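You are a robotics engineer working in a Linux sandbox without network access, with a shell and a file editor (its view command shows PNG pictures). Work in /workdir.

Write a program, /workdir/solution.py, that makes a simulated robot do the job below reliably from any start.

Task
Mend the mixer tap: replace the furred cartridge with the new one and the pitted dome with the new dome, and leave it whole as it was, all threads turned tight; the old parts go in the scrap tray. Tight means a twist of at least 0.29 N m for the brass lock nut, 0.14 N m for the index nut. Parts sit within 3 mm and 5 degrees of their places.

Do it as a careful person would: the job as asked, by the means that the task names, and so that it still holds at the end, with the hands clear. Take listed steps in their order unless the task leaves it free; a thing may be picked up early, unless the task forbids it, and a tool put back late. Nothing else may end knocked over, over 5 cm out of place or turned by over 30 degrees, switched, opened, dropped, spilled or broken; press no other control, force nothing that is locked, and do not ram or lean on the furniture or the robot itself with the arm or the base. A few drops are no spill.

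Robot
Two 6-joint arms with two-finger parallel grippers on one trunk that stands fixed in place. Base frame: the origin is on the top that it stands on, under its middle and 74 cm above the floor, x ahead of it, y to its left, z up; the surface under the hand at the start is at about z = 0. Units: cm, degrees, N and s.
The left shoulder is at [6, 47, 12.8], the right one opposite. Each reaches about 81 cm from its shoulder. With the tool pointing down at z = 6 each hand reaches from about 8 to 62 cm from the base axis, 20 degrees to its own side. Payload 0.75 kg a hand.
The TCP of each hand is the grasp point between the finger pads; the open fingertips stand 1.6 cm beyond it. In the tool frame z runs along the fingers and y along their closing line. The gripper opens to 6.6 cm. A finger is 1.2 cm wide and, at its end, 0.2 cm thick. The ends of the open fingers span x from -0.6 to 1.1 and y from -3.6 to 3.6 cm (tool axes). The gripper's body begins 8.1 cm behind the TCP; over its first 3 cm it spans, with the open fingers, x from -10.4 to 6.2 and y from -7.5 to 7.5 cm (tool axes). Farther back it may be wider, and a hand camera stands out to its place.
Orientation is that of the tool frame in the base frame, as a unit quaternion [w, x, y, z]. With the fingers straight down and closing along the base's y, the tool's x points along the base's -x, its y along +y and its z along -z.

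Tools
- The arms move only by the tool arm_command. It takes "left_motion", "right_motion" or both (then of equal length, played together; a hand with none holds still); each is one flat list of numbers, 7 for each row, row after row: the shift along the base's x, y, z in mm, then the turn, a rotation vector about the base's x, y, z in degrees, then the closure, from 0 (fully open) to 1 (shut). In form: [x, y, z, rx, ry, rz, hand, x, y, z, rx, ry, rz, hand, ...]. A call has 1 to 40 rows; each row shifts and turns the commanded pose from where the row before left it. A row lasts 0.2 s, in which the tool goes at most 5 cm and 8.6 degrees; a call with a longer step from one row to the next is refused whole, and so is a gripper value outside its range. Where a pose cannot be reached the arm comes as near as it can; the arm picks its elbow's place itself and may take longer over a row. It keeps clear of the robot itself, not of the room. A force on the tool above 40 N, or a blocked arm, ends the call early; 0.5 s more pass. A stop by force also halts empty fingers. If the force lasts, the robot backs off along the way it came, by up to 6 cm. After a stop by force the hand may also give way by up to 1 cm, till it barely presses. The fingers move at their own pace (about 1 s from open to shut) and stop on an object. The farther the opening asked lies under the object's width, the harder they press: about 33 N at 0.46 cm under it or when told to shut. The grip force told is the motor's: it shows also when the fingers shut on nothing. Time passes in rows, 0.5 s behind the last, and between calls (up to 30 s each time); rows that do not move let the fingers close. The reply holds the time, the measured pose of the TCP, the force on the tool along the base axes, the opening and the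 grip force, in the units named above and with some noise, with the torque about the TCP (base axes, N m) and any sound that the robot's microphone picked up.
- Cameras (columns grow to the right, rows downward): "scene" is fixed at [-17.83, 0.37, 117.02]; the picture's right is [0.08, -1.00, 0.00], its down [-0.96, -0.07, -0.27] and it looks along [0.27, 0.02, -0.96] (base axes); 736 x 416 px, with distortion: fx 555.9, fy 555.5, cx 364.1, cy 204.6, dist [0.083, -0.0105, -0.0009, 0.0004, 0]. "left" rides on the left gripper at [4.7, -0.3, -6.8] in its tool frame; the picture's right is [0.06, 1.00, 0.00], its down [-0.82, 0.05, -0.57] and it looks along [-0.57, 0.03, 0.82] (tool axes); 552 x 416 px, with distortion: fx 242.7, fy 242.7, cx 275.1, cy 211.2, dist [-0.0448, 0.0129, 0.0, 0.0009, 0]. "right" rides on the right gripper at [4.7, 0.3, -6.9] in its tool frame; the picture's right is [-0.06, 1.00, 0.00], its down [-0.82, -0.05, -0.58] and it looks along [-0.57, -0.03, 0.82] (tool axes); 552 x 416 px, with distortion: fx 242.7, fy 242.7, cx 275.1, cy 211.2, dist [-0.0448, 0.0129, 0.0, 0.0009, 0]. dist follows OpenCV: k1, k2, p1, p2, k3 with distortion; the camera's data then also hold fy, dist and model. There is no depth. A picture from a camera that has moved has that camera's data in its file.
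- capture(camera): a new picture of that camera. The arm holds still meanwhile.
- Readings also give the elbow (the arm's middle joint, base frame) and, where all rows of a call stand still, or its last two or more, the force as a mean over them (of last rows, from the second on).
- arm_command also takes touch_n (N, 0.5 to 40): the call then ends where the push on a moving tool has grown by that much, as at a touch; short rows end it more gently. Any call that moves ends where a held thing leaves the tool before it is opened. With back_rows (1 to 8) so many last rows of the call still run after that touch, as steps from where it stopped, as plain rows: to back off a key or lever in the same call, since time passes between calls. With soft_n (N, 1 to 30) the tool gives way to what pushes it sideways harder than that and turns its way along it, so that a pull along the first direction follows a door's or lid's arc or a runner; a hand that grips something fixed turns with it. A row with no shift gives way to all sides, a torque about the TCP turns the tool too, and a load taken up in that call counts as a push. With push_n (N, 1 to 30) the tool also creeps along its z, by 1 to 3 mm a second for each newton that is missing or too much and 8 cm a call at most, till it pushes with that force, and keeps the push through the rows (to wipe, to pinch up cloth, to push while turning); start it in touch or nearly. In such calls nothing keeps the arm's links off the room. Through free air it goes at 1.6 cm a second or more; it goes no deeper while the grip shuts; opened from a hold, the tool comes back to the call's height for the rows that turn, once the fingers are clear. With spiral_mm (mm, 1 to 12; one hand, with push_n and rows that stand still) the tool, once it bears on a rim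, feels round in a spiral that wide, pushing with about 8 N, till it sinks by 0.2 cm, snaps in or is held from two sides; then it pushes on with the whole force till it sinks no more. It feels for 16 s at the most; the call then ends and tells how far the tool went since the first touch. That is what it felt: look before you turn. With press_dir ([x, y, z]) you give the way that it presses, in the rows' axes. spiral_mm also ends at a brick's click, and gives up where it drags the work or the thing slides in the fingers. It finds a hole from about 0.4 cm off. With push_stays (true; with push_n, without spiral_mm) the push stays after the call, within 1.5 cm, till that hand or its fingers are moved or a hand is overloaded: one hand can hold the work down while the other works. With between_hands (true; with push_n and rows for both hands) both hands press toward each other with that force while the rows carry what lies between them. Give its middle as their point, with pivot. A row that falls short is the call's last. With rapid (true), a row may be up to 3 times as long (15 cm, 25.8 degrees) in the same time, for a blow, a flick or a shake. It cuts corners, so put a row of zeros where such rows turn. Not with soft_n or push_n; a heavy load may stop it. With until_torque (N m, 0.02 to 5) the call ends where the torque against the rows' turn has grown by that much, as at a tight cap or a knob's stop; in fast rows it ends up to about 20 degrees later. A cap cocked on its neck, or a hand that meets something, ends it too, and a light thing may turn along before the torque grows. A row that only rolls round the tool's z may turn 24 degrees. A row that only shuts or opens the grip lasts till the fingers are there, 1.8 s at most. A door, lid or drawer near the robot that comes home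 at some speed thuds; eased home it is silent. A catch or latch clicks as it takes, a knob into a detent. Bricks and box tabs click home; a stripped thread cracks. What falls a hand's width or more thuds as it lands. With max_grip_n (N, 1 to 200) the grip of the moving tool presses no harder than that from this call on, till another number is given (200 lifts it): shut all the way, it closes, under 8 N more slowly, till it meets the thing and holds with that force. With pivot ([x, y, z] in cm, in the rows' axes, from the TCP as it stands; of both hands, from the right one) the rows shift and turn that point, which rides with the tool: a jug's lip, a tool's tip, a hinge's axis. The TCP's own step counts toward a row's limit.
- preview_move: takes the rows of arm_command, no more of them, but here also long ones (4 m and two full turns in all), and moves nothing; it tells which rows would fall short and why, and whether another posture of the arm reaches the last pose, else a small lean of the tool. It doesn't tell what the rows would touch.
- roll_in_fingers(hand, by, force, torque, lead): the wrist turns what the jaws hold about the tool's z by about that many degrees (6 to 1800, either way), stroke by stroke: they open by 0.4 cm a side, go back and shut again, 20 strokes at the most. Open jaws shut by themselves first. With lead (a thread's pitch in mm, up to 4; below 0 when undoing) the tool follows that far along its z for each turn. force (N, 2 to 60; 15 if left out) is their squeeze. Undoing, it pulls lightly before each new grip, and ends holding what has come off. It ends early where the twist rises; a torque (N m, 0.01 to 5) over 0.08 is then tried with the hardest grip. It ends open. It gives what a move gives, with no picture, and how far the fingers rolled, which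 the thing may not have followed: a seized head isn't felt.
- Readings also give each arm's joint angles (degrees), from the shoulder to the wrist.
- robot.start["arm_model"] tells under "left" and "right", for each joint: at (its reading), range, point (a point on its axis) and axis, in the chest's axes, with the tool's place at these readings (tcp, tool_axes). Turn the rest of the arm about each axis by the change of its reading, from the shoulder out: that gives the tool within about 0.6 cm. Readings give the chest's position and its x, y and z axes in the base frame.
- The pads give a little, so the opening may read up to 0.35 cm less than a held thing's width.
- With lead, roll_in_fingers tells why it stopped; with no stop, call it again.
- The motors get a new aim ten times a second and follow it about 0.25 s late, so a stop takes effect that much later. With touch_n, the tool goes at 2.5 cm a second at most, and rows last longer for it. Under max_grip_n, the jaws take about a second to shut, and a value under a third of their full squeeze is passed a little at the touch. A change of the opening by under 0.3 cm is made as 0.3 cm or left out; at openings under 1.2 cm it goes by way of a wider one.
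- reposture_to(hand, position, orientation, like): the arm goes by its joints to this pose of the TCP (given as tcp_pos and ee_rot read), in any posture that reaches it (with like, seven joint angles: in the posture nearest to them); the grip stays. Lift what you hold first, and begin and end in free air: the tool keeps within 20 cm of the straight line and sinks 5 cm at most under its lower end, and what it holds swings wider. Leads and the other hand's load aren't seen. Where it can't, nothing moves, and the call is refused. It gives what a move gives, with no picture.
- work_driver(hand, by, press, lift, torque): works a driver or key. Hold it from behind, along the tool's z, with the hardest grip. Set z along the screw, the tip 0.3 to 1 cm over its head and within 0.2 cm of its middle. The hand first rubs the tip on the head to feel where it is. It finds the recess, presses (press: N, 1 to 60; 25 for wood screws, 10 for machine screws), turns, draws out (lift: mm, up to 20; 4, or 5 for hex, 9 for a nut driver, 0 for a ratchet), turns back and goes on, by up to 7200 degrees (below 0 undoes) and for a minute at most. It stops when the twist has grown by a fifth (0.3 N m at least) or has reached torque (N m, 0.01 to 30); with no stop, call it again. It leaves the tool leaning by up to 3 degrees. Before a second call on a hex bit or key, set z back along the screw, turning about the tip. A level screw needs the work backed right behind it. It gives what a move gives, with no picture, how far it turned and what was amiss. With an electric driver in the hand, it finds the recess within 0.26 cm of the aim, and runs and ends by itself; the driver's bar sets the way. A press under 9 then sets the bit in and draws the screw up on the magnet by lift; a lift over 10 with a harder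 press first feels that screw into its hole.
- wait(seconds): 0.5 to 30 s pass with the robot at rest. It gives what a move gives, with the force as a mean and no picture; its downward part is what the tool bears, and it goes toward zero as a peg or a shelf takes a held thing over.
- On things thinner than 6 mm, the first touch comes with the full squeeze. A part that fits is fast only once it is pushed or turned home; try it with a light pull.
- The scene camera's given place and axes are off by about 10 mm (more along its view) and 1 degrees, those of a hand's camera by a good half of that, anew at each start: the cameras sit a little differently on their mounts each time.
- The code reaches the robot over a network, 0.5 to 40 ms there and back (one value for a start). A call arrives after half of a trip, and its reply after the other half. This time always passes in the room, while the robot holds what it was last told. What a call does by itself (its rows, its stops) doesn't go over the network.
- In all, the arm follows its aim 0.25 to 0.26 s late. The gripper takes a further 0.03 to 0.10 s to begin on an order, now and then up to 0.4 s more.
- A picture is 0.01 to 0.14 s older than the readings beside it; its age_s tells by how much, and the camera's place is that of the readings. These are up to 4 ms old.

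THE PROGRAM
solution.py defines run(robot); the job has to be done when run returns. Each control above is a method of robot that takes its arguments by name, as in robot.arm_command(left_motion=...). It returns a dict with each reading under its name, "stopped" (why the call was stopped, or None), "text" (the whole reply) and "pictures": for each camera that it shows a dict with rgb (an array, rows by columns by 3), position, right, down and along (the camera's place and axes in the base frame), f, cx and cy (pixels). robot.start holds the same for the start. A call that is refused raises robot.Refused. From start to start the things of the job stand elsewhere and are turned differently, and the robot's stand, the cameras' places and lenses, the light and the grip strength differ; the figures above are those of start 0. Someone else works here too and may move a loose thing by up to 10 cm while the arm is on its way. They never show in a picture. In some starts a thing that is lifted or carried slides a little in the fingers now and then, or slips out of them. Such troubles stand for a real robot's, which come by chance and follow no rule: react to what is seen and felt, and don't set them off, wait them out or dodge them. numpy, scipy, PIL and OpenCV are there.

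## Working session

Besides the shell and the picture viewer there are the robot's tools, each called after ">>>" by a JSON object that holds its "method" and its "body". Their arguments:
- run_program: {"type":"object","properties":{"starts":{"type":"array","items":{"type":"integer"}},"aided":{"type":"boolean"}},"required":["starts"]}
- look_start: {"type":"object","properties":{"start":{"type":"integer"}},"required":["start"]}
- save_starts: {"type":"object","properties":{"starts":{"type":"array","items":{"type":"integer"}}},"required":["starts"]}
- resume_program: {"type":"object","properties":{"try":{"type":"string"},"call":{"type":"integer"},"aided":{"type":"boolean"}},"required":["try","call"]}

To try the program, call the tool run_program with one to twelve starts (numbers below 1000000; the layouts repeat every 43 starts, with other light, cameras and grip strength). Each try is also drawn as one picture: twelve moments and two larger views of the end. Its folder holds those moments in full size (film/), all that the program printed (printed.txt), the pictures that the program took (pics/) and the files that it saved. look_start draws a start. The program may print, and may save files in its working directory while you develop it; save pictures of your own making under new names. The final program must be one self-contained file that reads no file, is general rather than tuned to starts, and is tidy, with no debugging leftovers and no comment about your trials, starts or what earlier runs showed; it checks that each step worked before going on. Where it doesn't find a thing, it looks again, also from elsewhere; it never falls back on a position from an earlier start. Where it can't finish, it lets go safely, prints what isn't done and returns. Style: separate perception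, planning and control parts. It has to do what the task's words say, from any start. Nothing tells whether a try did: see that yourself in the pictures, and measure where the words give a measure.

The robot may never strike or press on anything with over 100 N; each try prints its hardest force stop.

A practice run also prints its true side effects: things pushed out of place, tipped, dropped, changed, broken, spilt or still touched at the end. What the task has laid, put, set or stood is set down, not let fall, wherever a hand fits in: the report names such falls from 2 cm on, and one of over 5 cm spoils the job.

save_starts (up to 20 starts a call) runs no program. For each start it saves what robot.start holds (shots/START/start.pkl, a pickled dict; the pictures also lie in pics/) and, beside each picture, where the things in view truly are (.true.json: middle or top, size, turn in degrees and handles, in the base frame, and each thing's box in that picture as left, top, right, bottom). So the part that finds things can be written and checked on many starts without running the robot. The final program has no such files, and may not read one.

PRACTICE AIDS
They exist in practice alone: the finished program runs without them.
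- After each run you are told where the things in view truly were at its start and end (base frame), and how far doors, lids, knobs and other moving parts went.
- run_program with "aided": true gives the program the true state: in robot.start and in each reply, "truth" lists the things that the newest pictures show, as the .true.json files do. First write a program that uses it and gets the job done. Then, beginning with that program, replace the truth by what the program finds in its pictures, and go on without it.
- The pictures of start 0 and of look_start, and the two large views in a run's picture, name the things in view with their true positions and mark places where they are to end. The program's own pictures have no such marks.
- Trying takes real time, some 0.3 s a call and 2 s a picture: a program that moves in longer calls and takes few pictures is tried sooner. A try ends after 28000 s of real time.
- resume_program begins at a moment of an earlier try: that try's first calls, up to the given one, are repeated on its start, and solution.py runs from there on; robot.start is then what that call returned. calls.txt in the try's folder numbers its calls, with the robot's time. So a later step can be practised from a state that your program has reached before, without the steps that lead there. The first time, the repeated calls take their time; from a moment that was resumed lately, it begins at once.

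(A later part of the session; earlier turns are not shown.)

```bash
cd /workdir/runs && for s in 0 23; do echo "=== $s"; sed -n '/DROP lever/,$p' 043_start$s/log.txt | grep -v "   find " | cut -c1-220 | head -70; done
```

```text
=== 0
 274   DROP lever foot [ 0.07 -0.02 20.26]
 276   !! TROUBLE in detach test drop p [19.09 -5.36 22.67] w 5.33
 276  > free_hand
 280  > detach lever
 280   > grip_on_tap lever 120.87
 295    find_leaning [30, 31, 32] [19.12 -5.32 17.3 ]/115 s0.61 tilt 2 dir 157 mid [19.08 -5.3  18.5 ] [([17.5, -1.9, 19.1], 0)]
 295    see_on_tap lever -> [19.12 -5.32 17.3 ]/115 s0.57 TRUE [18.96 -5.03 17.4 ] tilt 0 err [ 0.09 -0.02 -0.1 ]
 308    slide [19.07 -5.27 19.3 ]/y-239/t0 4.00 -> -0.00 p [19.07 -5.23 19.3 ] F [1.  0.6 3.2]
 309    close 30.00 -> 4.32
 315   slide [19.04 -5.3  20.71]/y-239/t0 30.00 -> -0.01 p [19.01 -5.34 20.73] F [-0.3 -1.9 -5.6]
 318   inspect -> True lever hold [ 0.06 -0.01  1.83] pitch 1.4 s0.68 TRUE [18.96 -5.13 21.2 ] tilt 1 err [ 0.03 -0.    0.03]
 318  > park
 318   plan_put [ 40. -25.   0.] -7.07 -> [ 40. -25.   0.]/-7
 324   > set_down [ 40. -25.   0.]/-7
 326    TEXT arm_command ['heard: thud', 'stopped in row 11 (right hand): the held thing left the tool; the commanded pose is now the measured one']
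 326    !! TROUBLE in set_down the part left the fingers p [ 40.09 -24.91  11.15] w 0.43
 326  > free_hand
 331  > pick lever
 331   > stand_up lever
 331    > locate lever
 331     > seek_fallen lever [ 40.09 -24.9    0.  ]/0
 342      find_covered [35, 36, 37] [(49.1, -25.7), (42.8, -24.2)]
 356      find_fallen [38, 39, 40] [ 42.85 -24.17   0.  ] [ 43.47 -22.84  -0.14]/-42 s0.09 all ['0.04', '0.10'] mid [ 43.47 -22.84   1.06] [([46.1, -24.6, 1.8], 90)] 5s NO
 371      find_fallen [41, 42, 43] [ 49.1  -25.75   0.  ] [ 50.27 -27.79  -0.03]/149 s0.00 all ['0.00', '0.10'] mid [ 50.27 -27.79   1.17] [([46.1, -24.6, 1.8], 90)] 5s NO
 375      find_covered [44] []
 385      find_covered [45, 46, 47] [(37.0, 8.4)]
 400      find_covered [49, 50, 51] [(41.9, -24.5), (8.7, -11.7)]
 414      find_fallen [52, 53, 54] [  8.74 -11.71   0.  ] [ 7.08 -8.78  2.37]/y-68/t5 s0.44 all ['0.04', '0.21'] mid [ 7.1  -8.89  1.18] [([46.1, -24.6, 1.8], 90)] 5s WEAK
 424      find_covered [55, 56, 57] [(56.2, -49.0), (42.7, -23.7)]
 438      find_fallen [58, 59, 60] [ 56.23 -49.01   0.  ] [ 58.43 -50.7    0.15]/41 s0.28 all ['0.13', '0.21'] mid [ 58.43 -50.7    1.35] [([46.1, -24.6, 1.8], 90)] 5s NO
 438      > seek_standing lever [ 40.09 -24.9    0.  ]/0
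 622      find_fallen [107, 108, 109] [-24.28 -38.08   0.  ] [-21.03 -42.83   2.38]/y-81/t5 s0.40 all ['0.08', '0.19'] mid [-21.05 -42.73   1.18] [([46.1, -24.6, 1.8], 90)] 5s WEAK
 622    fallen_grasp 1 [-20.95 -43.34   2.22]/y-261/t50
 622    fallen_grasp 1 [-20.92 -43.57   1.99]/y-81/t40
 622    > turn_over [-21.03 -42.83   2.38]/y-81/t5 [-20.95 -43.34   2.22]/y-261/t50 [-20.92 -43.57   1.99]/y-81/t40
 622     > grip lever [-21.03 -42.83   2.38]/y-81/t5 [-20.95 -43.34   2.22]/y-261/t50
 623      !! TROUBLE in grip a pose is out of reach p [-24.23 -36.37   8.19] w 6.05
 623  > free_hand
 626  > pick lever
 626   > stand_up lever
 626    > locate lever
 626     > seek_fallen lever [-21.03 -42.83   2.38]/y-81/t5
 632      !! TROUBLE in seek_fallen a pose is out of reach p [-20.11 -40.94  24.25] w 6.59
 632  > free_hand
 634  > pick lever
 634   > stand_up lever
 634    > locate lever
 634     > seek_fallen lever [-21.03 -42.83   2.38]/y-81/t5
 641      !! TROUBLE in seek_fallen a pose is out of reach p [-20.05 -40.79  24.03] w 6.59
 641 > free_hand
 645 END t 933.5 real 803 cpu 92 mem 229
=== 23
 276   DROP lever foot [ 0.13 -0.14 20.65]
 277   TEXT arm_command ['heard: thud']
 278   !! TROUBLE in detach test drop p [19.2   0.54 22.88] w 5.33
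 278  > free_hand
 283  > detach lever
 283   > grip_on_tap lever 119.72
 297    find_leaning [30, 31, 32] [20.11 -0.2  18.23]/115 s0.04 tilt 44 dir 157 mid [19.35  0.13 19.1 ] [([6.1, 11.7, 1.7], 0)]
 297    see_on_tap lever -> None s0.54
 297  > pick lever
 297   > stand_up lever
 297    > locate lever
 297     > seek_fallen lever [19.09  0.73  0.  ]/0
 308      find_covered [33, 34, 35] [(33.0, -5.9), (6.9, 11.7), (29.0, 18.3)]
 322      find_fallen [36, 37, 38] [33.01 -5.95  0.  ] [30.76 -6.15  2.33]/y-60/t5 s0.41 all ['0.01', '0.20'] mid [30.71 -6.07  1.14] [([6.1, 11.7, 1.7], 0)] 5s WEAK
 337      find_covered [41] []
 341      find_covered [42] []
 349      TEXT arm_command ["right hand out of reach, approached as far as the arm can: row 12 (row 12: the arm would meet the robot's body; short by 0.8 cm and 4.0 degrees)"]
 350      TEXT arm_command ['right hand out of reach, approached as far as the arm can: row 4 (row 4: joint 5 at its end (1 is at the shoulder); short by 0.5 cm and 3.0 degrees)']
 352      find_covered [43, 44, 45] [(5.7, 12.2)]
 353      TEXT arm_command ['right hand out of reach, approached as far as the arm can: row 1 (row 1: joint 5 at its end (1 is at the shoulder); short by 1.4 cm and 8.0 degrees)']
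 354      TEXT arm_command ['right hand out of reach, approached as far as the arm can: row 1 (row 1: joint 5 at its end (1 is at the shoulder); short by 1.0 cm and 5.0 degrees)']
 355      TEXT arm_command ['right hand out of reach, approached as far as the arm can: row 1 (row 1: joint 5 at its end (1 is at the shoulder); short by 2.3 cm and 8.0 degrees)']
 358      TEXT arm_command ['right hand out of reach, approached as far as the arm can: row 1 (row 1: joint 5 at its end (1 is at the shoulder); short by 2.1 cm and 7.0 degrees)']
 359      TEXT arm_command ['right hand out of reach, approached as far as the arm can: row 1 (row 1: joint 5 at its end (1 is at the shoulder); short by 1.7 cm and 5.0 degrees)']
 360      TEXT arm_command ['right hand out of reach, approached as far as the arm can: row 1 (row 1: joint 5 at its end (1 is at the shoulder); short by 4.5 cm and 4.0 degrees)']
 363      TEXT arm_command ['right hand out of reach, approached as far as the arm can: row 1 (row 1: joint 5 at its end (1 is at the shoulder); short by 4.0 cm and 4.0 degrees)']
 364      TEXT arm_command ['right hand out of reach, approached as far as the arm can: row 1 (row 1: joint 5 at its end (1 is at the shoulder); short by 2.8 cm and 6.0 degrees)']
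 365      TEXT arm_command ['right hand out of reach, approached as far as the arm can: row 1 (row 1: joint 5 at its end (1 is at the shoulder); short by 0.9 cm and 5.0 degrees)']
 368      find_covered [46, 47, 48] []
 368      > seek_standing lever [19.09  0.73  0.  ]/0
 369       TEXT arm_command ['right hand out of reach, approached as far as the arm can: row 1 (row 1: joint 5 at its end (1 is at the shoulder); short by 0.5 cm and 2.0 degrees)']
 370       TEXT arm_command ['right hand out of reach, approached as far as the arm can: row 1 (row 1: joint 5 at its end (1 is at the shoulder); short by 3.1 cm and 3.0 degrees)']
 371       TEXT arm_command ["right hand out of reach, approached as far as the arm can: row 2 (row 2: the arm would meet the robot's body; short by 0.5 cm and 4.0 degrees)"]
 374       TEXT arm_command ["right hand out of reach, approached as far as the arm can: row 1 (row 1: the arm would meet the robot's body; short by 1.5 cm and 8.0 degrees)"]
 375       TEXT arm_command ['right hand out of reach, approached as far as the arm can: row 1 (row 1: joint 5 at its end (1 is at the shoulder); short by 1.2 cm and 2.0 degrees)']
 376       TEXT arm_command ['right hand out of reach, approached as far as the arm can: row 1 (row 1: joint 5 at its end (1 is at the shoulder); short by 3.5 cm and 6.0 degrees)']
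 379       TEXT arm_command ['right hand out of reach, approached as far as the arm can: row 1 (row 1: joint 5 at its end (1 is at the shoulder); short by 3.3 cm and 6.0 degrees)']
 380       TEXT arm_command ['right hand out of reach, approached as far as the arm can: row 2 (row 2: joint 5 at its end (1 is at the shoulder); short by 3.0 cm and 6.0 degrees)']
 381       TEXT arm_command ["right hand out of reach, approached as far as the arm can: row 2 (row 2: the arm would meet the robot's body; short by 0.5 cm and 8.0 degrees)"]
 385       TEXT arm_command ['right hand out of reach, approached as far as the arm can: row 1 (row 1: joint 5 at its end (1 is at the shoulder); short by 1.6 cm and 7.0 degrees)']
 386       TEXT arm_command ['right hand out of reach, approached as far as the arm can: row 1 (row 1: joint 5 at its end (1 is at the shoulder); short by 3.3 cm and 6.0 degrees)']
 387       TEXT arm_command ['right hand out of reach, approached as far as the arm can: row 1 (row 1: joint 5 at its end (1 is at the shoulder); short by 1.9 cm and 7.0 degrees)']
 391       TEXT arm_command ['right hand out of reach, approached as far as the arm can: row 4 (row 4: joint 5 at its end (1 is at the shoulder); short by 1.7 cm and 7.0 degrees)']
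 392       TEXT arm_command ['right hand out of reach, approached as far as the arm can: row 1 (row 1: joint 5 at its end (1 is at the shoulder); short by 3.9 cm and 8.0 degrees)']
 393       TEXT arm_command ['right hand out of reach, approached as far as the arm can: row 1 (row 1: joint 5 at its end (1 is at the shoulder); short by 2.2 cm and 5.0 degrees)']
 397      !! TROUBLE in seek_fallen the robot refused a move (row 8 steps farther than a row can; nothing moved) p [ 38.54 -20.23  22.07] w 6.01
 397  > free_hand
 402  > pick lever
 402   > stand_up lever
 402    > locate lever
 402     > seek_fallen lever [19.09  0.73  0.  ]/0
 411      find_covered [54, 55, 56] [(33.0, -6.0), (9.6, 11.1), (4.5, 12.1), (29.0, 18.3)]
 430      find_fallen [58, 59, 60] [32.99 -6.    0.  ] [30.7  -6.18  2.37]/y-61/t5 s0.42 all ['0.01', '0.20'] mid [30.7  -6.07  1.18] [([6.1, 11.7, 1.7], 0)] 5s WEAK
 445      find_covered [63] []
 449      find_covered [64] []
 457      TEXT arm_command ["right hand out of reach, approached as far as the arm can: row 12 (row 12: the arm would meet the robot's body; short by 0.7 cm and 4.0 degrees)"]
 458      TEXT arm_command ['right hand out of reach, approached as far as the arm can: row 5 (row 5: joint 5 at its end (1 is at the shoulder); short by 1.2 cm and 7.0 degrees)']
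 460      find_covered [65, 66, 67] [(5.8, 12.2)]
 461      TEXT arm_command ['right hand out of reach, approached as far as the arm can: row 1 (row 1: joint 5 at its end (1 is at the shoulder); short by 1.3 cm and 8.0 degrees)']
 462      TEXT arm_command ['right hand out of reach, approached as far as the arm can: row 1 (row 1: joint 5 at its end (1 is at the shoulder); short by 0.8 cm and 5.0 degrees)']
 463      TEXT arm_command ['right hand out of reach, approached as far as the arm can: row 1 (row 1: joint 5 at its end (1 is at the shoulder); short by 2.2 cm and 8.0 degrees)']
 466      TEXT arm_command ['right hand out of reach, approached as far as the arm can: row 1 (row 1: joint 5 at its end (1 is at the shoulder); short by 2.2 cm and 7.0 degrees)']
 467      TEXT arm_command ['right hand out of reach, approached as far as the arm can: row 1 (row 1: joint 5 at its end (1 is at the shoulder); short by 1.6 cm and 5.0 degrees)']
 468      TEXT arm_command ['right hand out of reach, approached as far as the arm can: row 1 (row 1: joint 5 at its end (1 is at the shoulder); short by 4.8 cm and 5.0 degrees)']
 471      TEXT arm_command ['right hand out of reach, approached as far as the arm can: row 1 (row 1: joint 5 at its end (1 is at the shoulder); short by 3.9 cm and 4.0 degrees)']
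 472      TEXT arm_command ['right hand out of reach, approached as far as the arm can: row 1 (row 1: joint 5 at its end (1 is at the shoulder); short by 2.4 cm and 5.0 degrees)']
 473      TEXT arm_command ['right hand out of reach, approached as far as the arm can: row 1 (row 1: joint 5 at its end (1 is at the shoulder); short by 0.5 cm and 3.0 degrees)']
 476      find_covered [68, 69, 70] []
 476      > seek_standing lever [19.09  0.73  0.  ]/0
 477       TEXT arm_command ['right hand out of reach, approached as far as the arm can: row 2 (row 2: joint 5 at its end (1 is at the shoulder); short by 1.4 cm and 8.0 degrees)']
```

```bash
cd /workdir/runs && echo "=== 20"; sed -n '/DROP index/,$p' 043_start20/log.txt | grep -v "   find " | cut -c1-220 | head -30; echo "=== 13"; sed -n '/DROP index/,$p' 043_start13/log.txt | grep -v "   find " | cut -c1-220 | head -12; echo "=== 36"; sed -n '/DROP furred/,$p' 043_start36/log.txt | grep -v "   find " | cut -c1-220 | head -50
```

```text
=== 20
 185   DROP index nut foot [ 0.12 -0.12 21.86]
 186   TEXT arm_command ['heard: thud']
 187   !! TROUBLE in detach test drop p [29.01 -4.47 23.84] w 3.33
 187  > free_hand
 191  > detach index nut
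 191   > grip_on_tap index nut -55.73
 206    find_leaning [22, 23, 24] [28.31 -4.62 19.66]/139 s0.18 tilt 56 dir -84 mid [28.38 -5.28 20.1 ] [([35.6, -24.3, 1.2], 90)]
 206    see_on_tap index nut -> None s0.72
 206  > pick index nut
 206   > stand_up index nut
 206    > locate index nut
 206     > seek_fallen index nut [28.89 -4.4   0.  ]/0
 216      find_covered [25, 26, 27] [(18.6, -20.5), (25.3, 6.8), (31.5, 10.2), (16.1, 8.9)]
 245      find_fallen [31, 32, 33] [ 18.62 -20.47   0.  ] [ 20.21 -18.71   1.53]/y0/t0 s0.35 all ['0.00', '0.21', '0.23'] mid [ 20.21 -18.71   0.73] [([35.6, -24.3, 1.2], 90)] 1s NO
 249      find_covered [34] []
 252      find_covered [35] []
 261      find_covered [36, 37, 38] [(-6.0, 5.2)]
 275      find_covered [40, 41, 42] [(35.6, -23.6), (19.3, -15.0)]
 289      find_fallen [43, 44, 45] [ 19.34 -15.02   0.  ] [ 18.92 -14.45   1.36]/side-100 s0.32 all ['0.00', '0.20', '0.10'] mid [ 18.78 -15.24   1.36] [([35.6, -24.3, 1.2], 90)] 1s NO
 304      find_fallen [46, 47, 48] [ 35.58 -23.55   0.  ] [ 36.43 -23.8    1.11]/side172 s0.86 all ['0.00', '0.55', '0.31'] mid [ 35.64 -23.68   1.11] [([35.6, -24.3, 1.2], 90)] 1s OK
 304    fallen_grasp 2 None
 304    fallen_grasp 10 None
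 304    !! TROUBLE in stand_up the index nut has fallen over and can't be stood up p [ 36.4  -24.4    7.51] w 4.03
 304  > free_hand
 307  > pick index nut
 307   > stand_up index nut
 307    > locate index nut
 307     > seek_fallen index nut [ 36.43 -23.8    1.11]/side172
 317      find_covered [49, 50, 51] [(35.8, -23.6)]
 331      find_fallen [52, 53, 54] [ 35.78 -23.65   0.  ] [ 36.43 -23.79   1.1 ]/side172 s0.89 all ['0.00', '0.58', '0.29'] mid [ 35.64 -23.68   1.1 ] [([35.6, -24.3, 1.2], 90)] 1s OK
=== 13
 184   DROP index nut foot [ 0.05  0.13 23.23]
 185   TEXT arm_command ['heard: thud']
 186   !! TROUBLE in detach test drop p [34.23 -3.63 24.7 ] w 3.3
 186  > free_hand
 190  > detach index nut
 190   > grip_on_tap index nut -60.58
 205    find_leaning [22, 23, 24] [33.47 -3.96 19.92]/134 s0.16 tilt 56 dir -79 mid [33.6  -4.61 20.36] [([83.2, 10.2, 1.2], 90)]
 205    see_on_tap index nut -> None s0.71
 205  > pick index nut
 205   > stand_up index nut
 205    > locate index nut
 205     > seek_fallen index nut [34.11 -3.82  0.  ]/0
=== 36
 643   DROP furred cartridge foot [-0.03 -0.07 15.41]
 645   !! TROUBLE in detach test drop p [18.94 -0.65 20.53] w 4.38
 645  > free_hand
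 649  > detach furred cartridge
 649   > grip_on_tap furred cartridge 74.47
 663    find_leaning [55, 56, 57] [19.23 -0.28 10.16]/120 s0.47 tilt 5 dir 172 mid [18.79 -0.22 15.14] [([17.2, 37.1, 1.8], 90)]
 663    see_on_tap furred cartridge -> [19.23 -0.28 10.16]/120 s0.59 TRUE [17.2 37.1  0. ] tilt 90 err [  2.06 -37.07  10.16]
 672    slide [18.74 -0.21 15.64]/y-190/t5 4.00 -> 0.03 p [18.72 -0.19 15.67] F [0.5 4.5 0.9]
 673    close 30.00 -> 0.00
 673    !! TROUBLE in grip_on_tap the fingers don't hold the furred cartridge p [18.7  -0.21 15.52] w 0.0
 673  > free_hand
 677  > detach furred cartridge
 677   > grip_on_tap furred cartridge 74.47
 692    find_leaning [58, 59, 60] [19.2  -0.41 10.38]/120 s0.49 tilt 5 dir 162 mid [18.79 -0.28 15.36] [([17.2, 37.1, 1.8], 90)]
 692    see_on_tap furred cartridge -> [19.2  -0.41 10.38]/120 s0.59 TRUE [17.2 37.1  0. ] tilt 90 err [  2.02 -37.19  10.38]
 700    slide [18.98 -0.31 16.1 ]/y74/t0 4.00 -> -0.01 p [18.96 -0.27 16.09] F [0.8 3.1 2.7]
 701    close 30.00 -> 0.00
 701    !! TROUBLE in grip_on_tap the fingers don't hold the furred cartridge p [18.99 -0.35 16.1 ] w 0.0
 701  > free_hand
 705  > detach furred cartridge
 705   > grip_on_tap furred cartridge 74.47
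 719    find_leaning [61, 62, 63] [19.23 -0.35 10.24]/120 s0.49 tilt 5 dir 169 mid [18.78 -0.26 15.22] [([17.2, 37.1, 1.8], 90)]
 719    see_on_tap furred cartridge -> [19.23 -0.35 10.24]/120 s0.59 TRUE [17.2 37.1  0. ] tilt 90 err [  2.05 -37.13  10.24]
 728    slide [18.74 -0.25 15.72]/y-190/t5 4.00 -> -0.10 p [18.7  -0.3  15.62] F [-0.5  1.8  2. ]
 731    close 30.00 -> 0.00
 731    !! TROUBLE in grip_on_tap the fingers don't hold the furred cartridge p [18.81 -0.29 15.94] w 0.0
 731  > free_hand
 735  > detach furred cartridge
 735   > grip_on_tap furred cartridge 74.47
 750    find_leaning [64, 65, 66] [19.25 -0.39 10.32]/120 s0.49 tilt 6 dir 165 mid [18.76 -0.26 15.29] [([17.2, 37.1, 1.8], 90)]
 750    see_on_tap furred cartridge -> [19.25 -0.39 10.32]/120 s0.59 TRUE [17.2 37.1  0. ] tilt 90 err [  2.07 -37.17  10.32]
 758    slide [18.71 -0.25 15.79]/y-195/t6 4.00 -> -0.09 p [18.73 -0.13 15.7 ] F [0.9 6.7 1.9]
 762    close 30.00 -> 0.00
 762    !! TROUBLE in grip_on_tap the fingers don't hold the furred cartridge p [18.74 -0.24 15.65] w 0.0
 762 > free_hand
 770 END t 937.2 real 822 cpu 56 mem 229
```

```bash
cd /workdir/runs && for d in 0[2-4]*_start*; do if [ -f $d/log.txt ]; then n=$(grep -c "left the fingers" $d/log.txt); if [ $n -gt 0 ]; then echo "== $d  $(tail -1 $d/printed.txt | cut -c1-70)"; awk '/> (remove|discard|install) /{p=$0} /TROUBLE.*left the fingers/{sub(/^ *[0-9]+ +> /,"",p); print "      ",p,"|",$0}' $d/log.txt | sed 's/  */ /g; s/the part left the fingers//' | cut -c1-150; fi; fi; done; ls -d 03[3-9]_* 04*_* | wc -l
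```

```text
== 029_start0  The tap is mended.
 remove index nut . | 250 !! TROUBLE in unscrew  p [17.37 -4.93 22.12] w 0.0
== 029_start12  The tap is mended.
 remove index nut . | 163 !! TROUBLE in unscrew  p [27.16 -5.67 21.98] w 0.0
== 033_start1  The tap is mended.
 remove index nut . | 171 !! TROUBLE in slide  p [24.35 -0.29 25.15] w 0.0
== 033_start27  The tap is mended.
 install lever | 772 !! TROUBLE in pick  p [ 40.05 -27.05 4.83] w 0.0
== 033_start4  The tap is mended.
 remove index nut . | 135 !! TROUBLE in slide  p [28.79 -5.25 25.39] w 0.0
== 034_start11  The tap is mended.
 install new cartridge | 536 !! TROUBLE in pick  p [ 24.57 -13.73 9.07] w 0.0
== 035_start15  The tap is mended.
 install lock nut | 597 !! TROUBLE in pick  p [ 36.87 -22.08 6.5 ] w 0.0
== 035_start20  Stopped: the furred cartridge is not to be seen. Not done: scrapping t
 remove furred cartridge . | 429 !! TROUBLE in slide  p [28.9 -4.26 21.12] w 0.0
== 035_start24  The tap is mended.
 remove furred cartridge . | 412 !! TROUBLE in slide  p [19.02 -4.91 18.91] w 2.28
== 036_start31  The tap is mended.
 install lock nut | 550 !! TROUBLE in pick  p [ 25.13 -22.75 6.64] w 0.0
== 037_start36  The tap is mended.
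 remove lock nut . | 534 !! TROUBLE in set_down  p [ 45.9 -26.84 5.98] w 1.25
== 038_start12  The hand could not be brought clear: the lever meets something before 
 install lever | 1206 !! TROUBLE in detach  p [28.96 -5.26 23.38] w 0.0
== 038_start36  Stopped: the index nut is not to be seen. Not done: taking off the ind
 remove index nut . | 176 !! TROUBLE in set_down  p [ 35.79 -14.96 11.79] w 0.0
== 039_start3  Stopped: the index nut is not where it was. Not done: taking off the i
 remove index nut | 169 !! TROUBLE in set_down  p [ 16.05 -23. 7.88] w 0.0
== 039_start7  Stopped: the lever doesn't sit right in the fingers. Not done: taking 
 remove lever | 219 !! TROUBLE in detach  p [23.6 -0.01 24.14] w 0.0
== 040_start7  Stopped: the furred cartridge is not where it was. Not done: scrapping
 remove lever | 344 !! TROUBLE in set_down  p [ 46.95 -28.88 14.54] w 0.0
== 041_start3  The tap is mended.
 remove lever | 411 !! TROUBLE in park  p [ 7.12 -18.5 13.25] w 0.0
== 042_start10  The tap is mended.
 remove index nut | 312 !! TROUBLE in stand_up  p [ 18.51 -16.41 4.39] w 0.0
== 042_start2  Stopped: the lever is not to be seen. Not done: taking off the lever, 
 remove index nut | 266 !! TROUBLE in set_down  p [ 35.96 -15.14 10.4 ] w 0.0
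== 042_start3  The tap is mended.
 remove lever | 365 !! TROUBLE in set_down  p [ 7.01 -19.12 5.92] w 1.58
== 042_start7  Stopped: the lever has fallen over and can't be stood up. Not done: ta
 remove lever | 332 !! TROUBLE in inspect  p [23.95 -0.07 23.29] w 0.0
== 043_start0  In bringing the hand clear: a pose is out of reach.
 remove lever | 326 !! TROUBLE in set_down  p [ 40.09 -24.91 11.15] w 0.43
== 043_start12  The tap is mended.
 remove index nut | 172 !! TROUBLE in slide  p [29.02 -5.02 23.3 ] w 0.0
 remove lever | 361 !! TROUBLE in set_down  p [ 7.86 -17.07 18.68] w 0.0
 remove lock nut | 809 !! TROUBLE in detach  p [28.87 -4.99 23.98] w 0.0
 discard furred cartridge | 897 !! TROUBLE in slide  p [28.94 -4.98 19.88] w 2.27
91
```

```bash
cd /workdir/runs && grep -c "out of reach, appr" 03[3-9]*/log.txt 04*/log.txt | grep -v ":0"; grep -E "^ *(34[5-9]|35[0-5]) " 043_start23/steps.txt | cut -c1-200; grep -E "TEXT" 043_start23/log.txt | grep -v "out of reach" | cut -c1-250
```

```text
039_start0/log.txt:4
039_start9/log.txt:2
043_start23/log.txt:51
345 r look_at/go/glide/travel [ 7.55 -1.27 24.88] j6 -79 F [-1.9 -8.6 -4.4] tw -0.08 w 6.01 lag [-0.42  0.25 -2.    0.24  0.54 -0.68]
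346 r look_at/go/glide/travel [ 7.51 -1.11 24.74] j6 -79 F [-0.9 -8.  -4. ] tw -0.12 w 6.01 lag [-0.41  0.15 -1.82  0.14  0.48 -0.62]
347 r look_at/look/picture/rest [ 7.51 -1.1  24.72] j6 -79 F [-1.1 -8.1 -3.7] tw -0.11 w 6.01 lag [-0.41  0.13 -1.82  0.14  0.49 -0.62]
349 r look_at/go/glide/travel [-0.17 -2.94 24.29] j6 -25 F [0.1 8.4 2.7] tw 0.05 w 6.01 lag [ 36.73  10.21 -12.   -30.57  13.76 129.74]
350 r look_at/go/glide/travel [ 5.19 -1.95 24.07] j6 -57 F [ -0.3 -12.3  -4.6] tw -0.07 w 6.01 lag [ 43.33  -8.48  17.88 -27.7  -15.51 162.39]
351 r look_at/look/picture/rest [ 5.19 -1.96 24.08] j6 -57 F [  0.2 -12.7  -5.4] tw -0.09 w 6.01 lag [ 43.31  -8.57  18.03 -27.61 -15.67 162.39]
353 r look_at/go/glide/travel [ 5.32 -1.95 23.98] j6 -57 F [  0.  -10.8  -4.1] tw -0.05 w 6.01 lag [ 1.23 -6.94  8.35  0.87 -9.11  3.2 ]
354 r look_at/go/glide/travel [ 5.5  -1.89 23.87] j6 -57 F [-0.9  4.4  2.8] tw -0.08 w 6.01 lag [-27.55 -46.97  61.14   8.02 -33.06  60.64]
355 r look_at/go/glide/travel [ 5.58 -1.93 23.88] j6 -58 F [ 1.2 -8.3 -4.3] tw -0.05 w 6.01 lag [-28.15 -47.61  61.93   8.97 -34.01  61.9 ]
 267   TEXT arm_command ['heard: pop']
 277   TEXT arm_command ['heard: thud']
 489       TEXT arm_command ['stopped in row 10 (right hand): the force on the tool passed its limit at 40 N (the readings are from after the stop); the commanded pose is now the measured one']
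```

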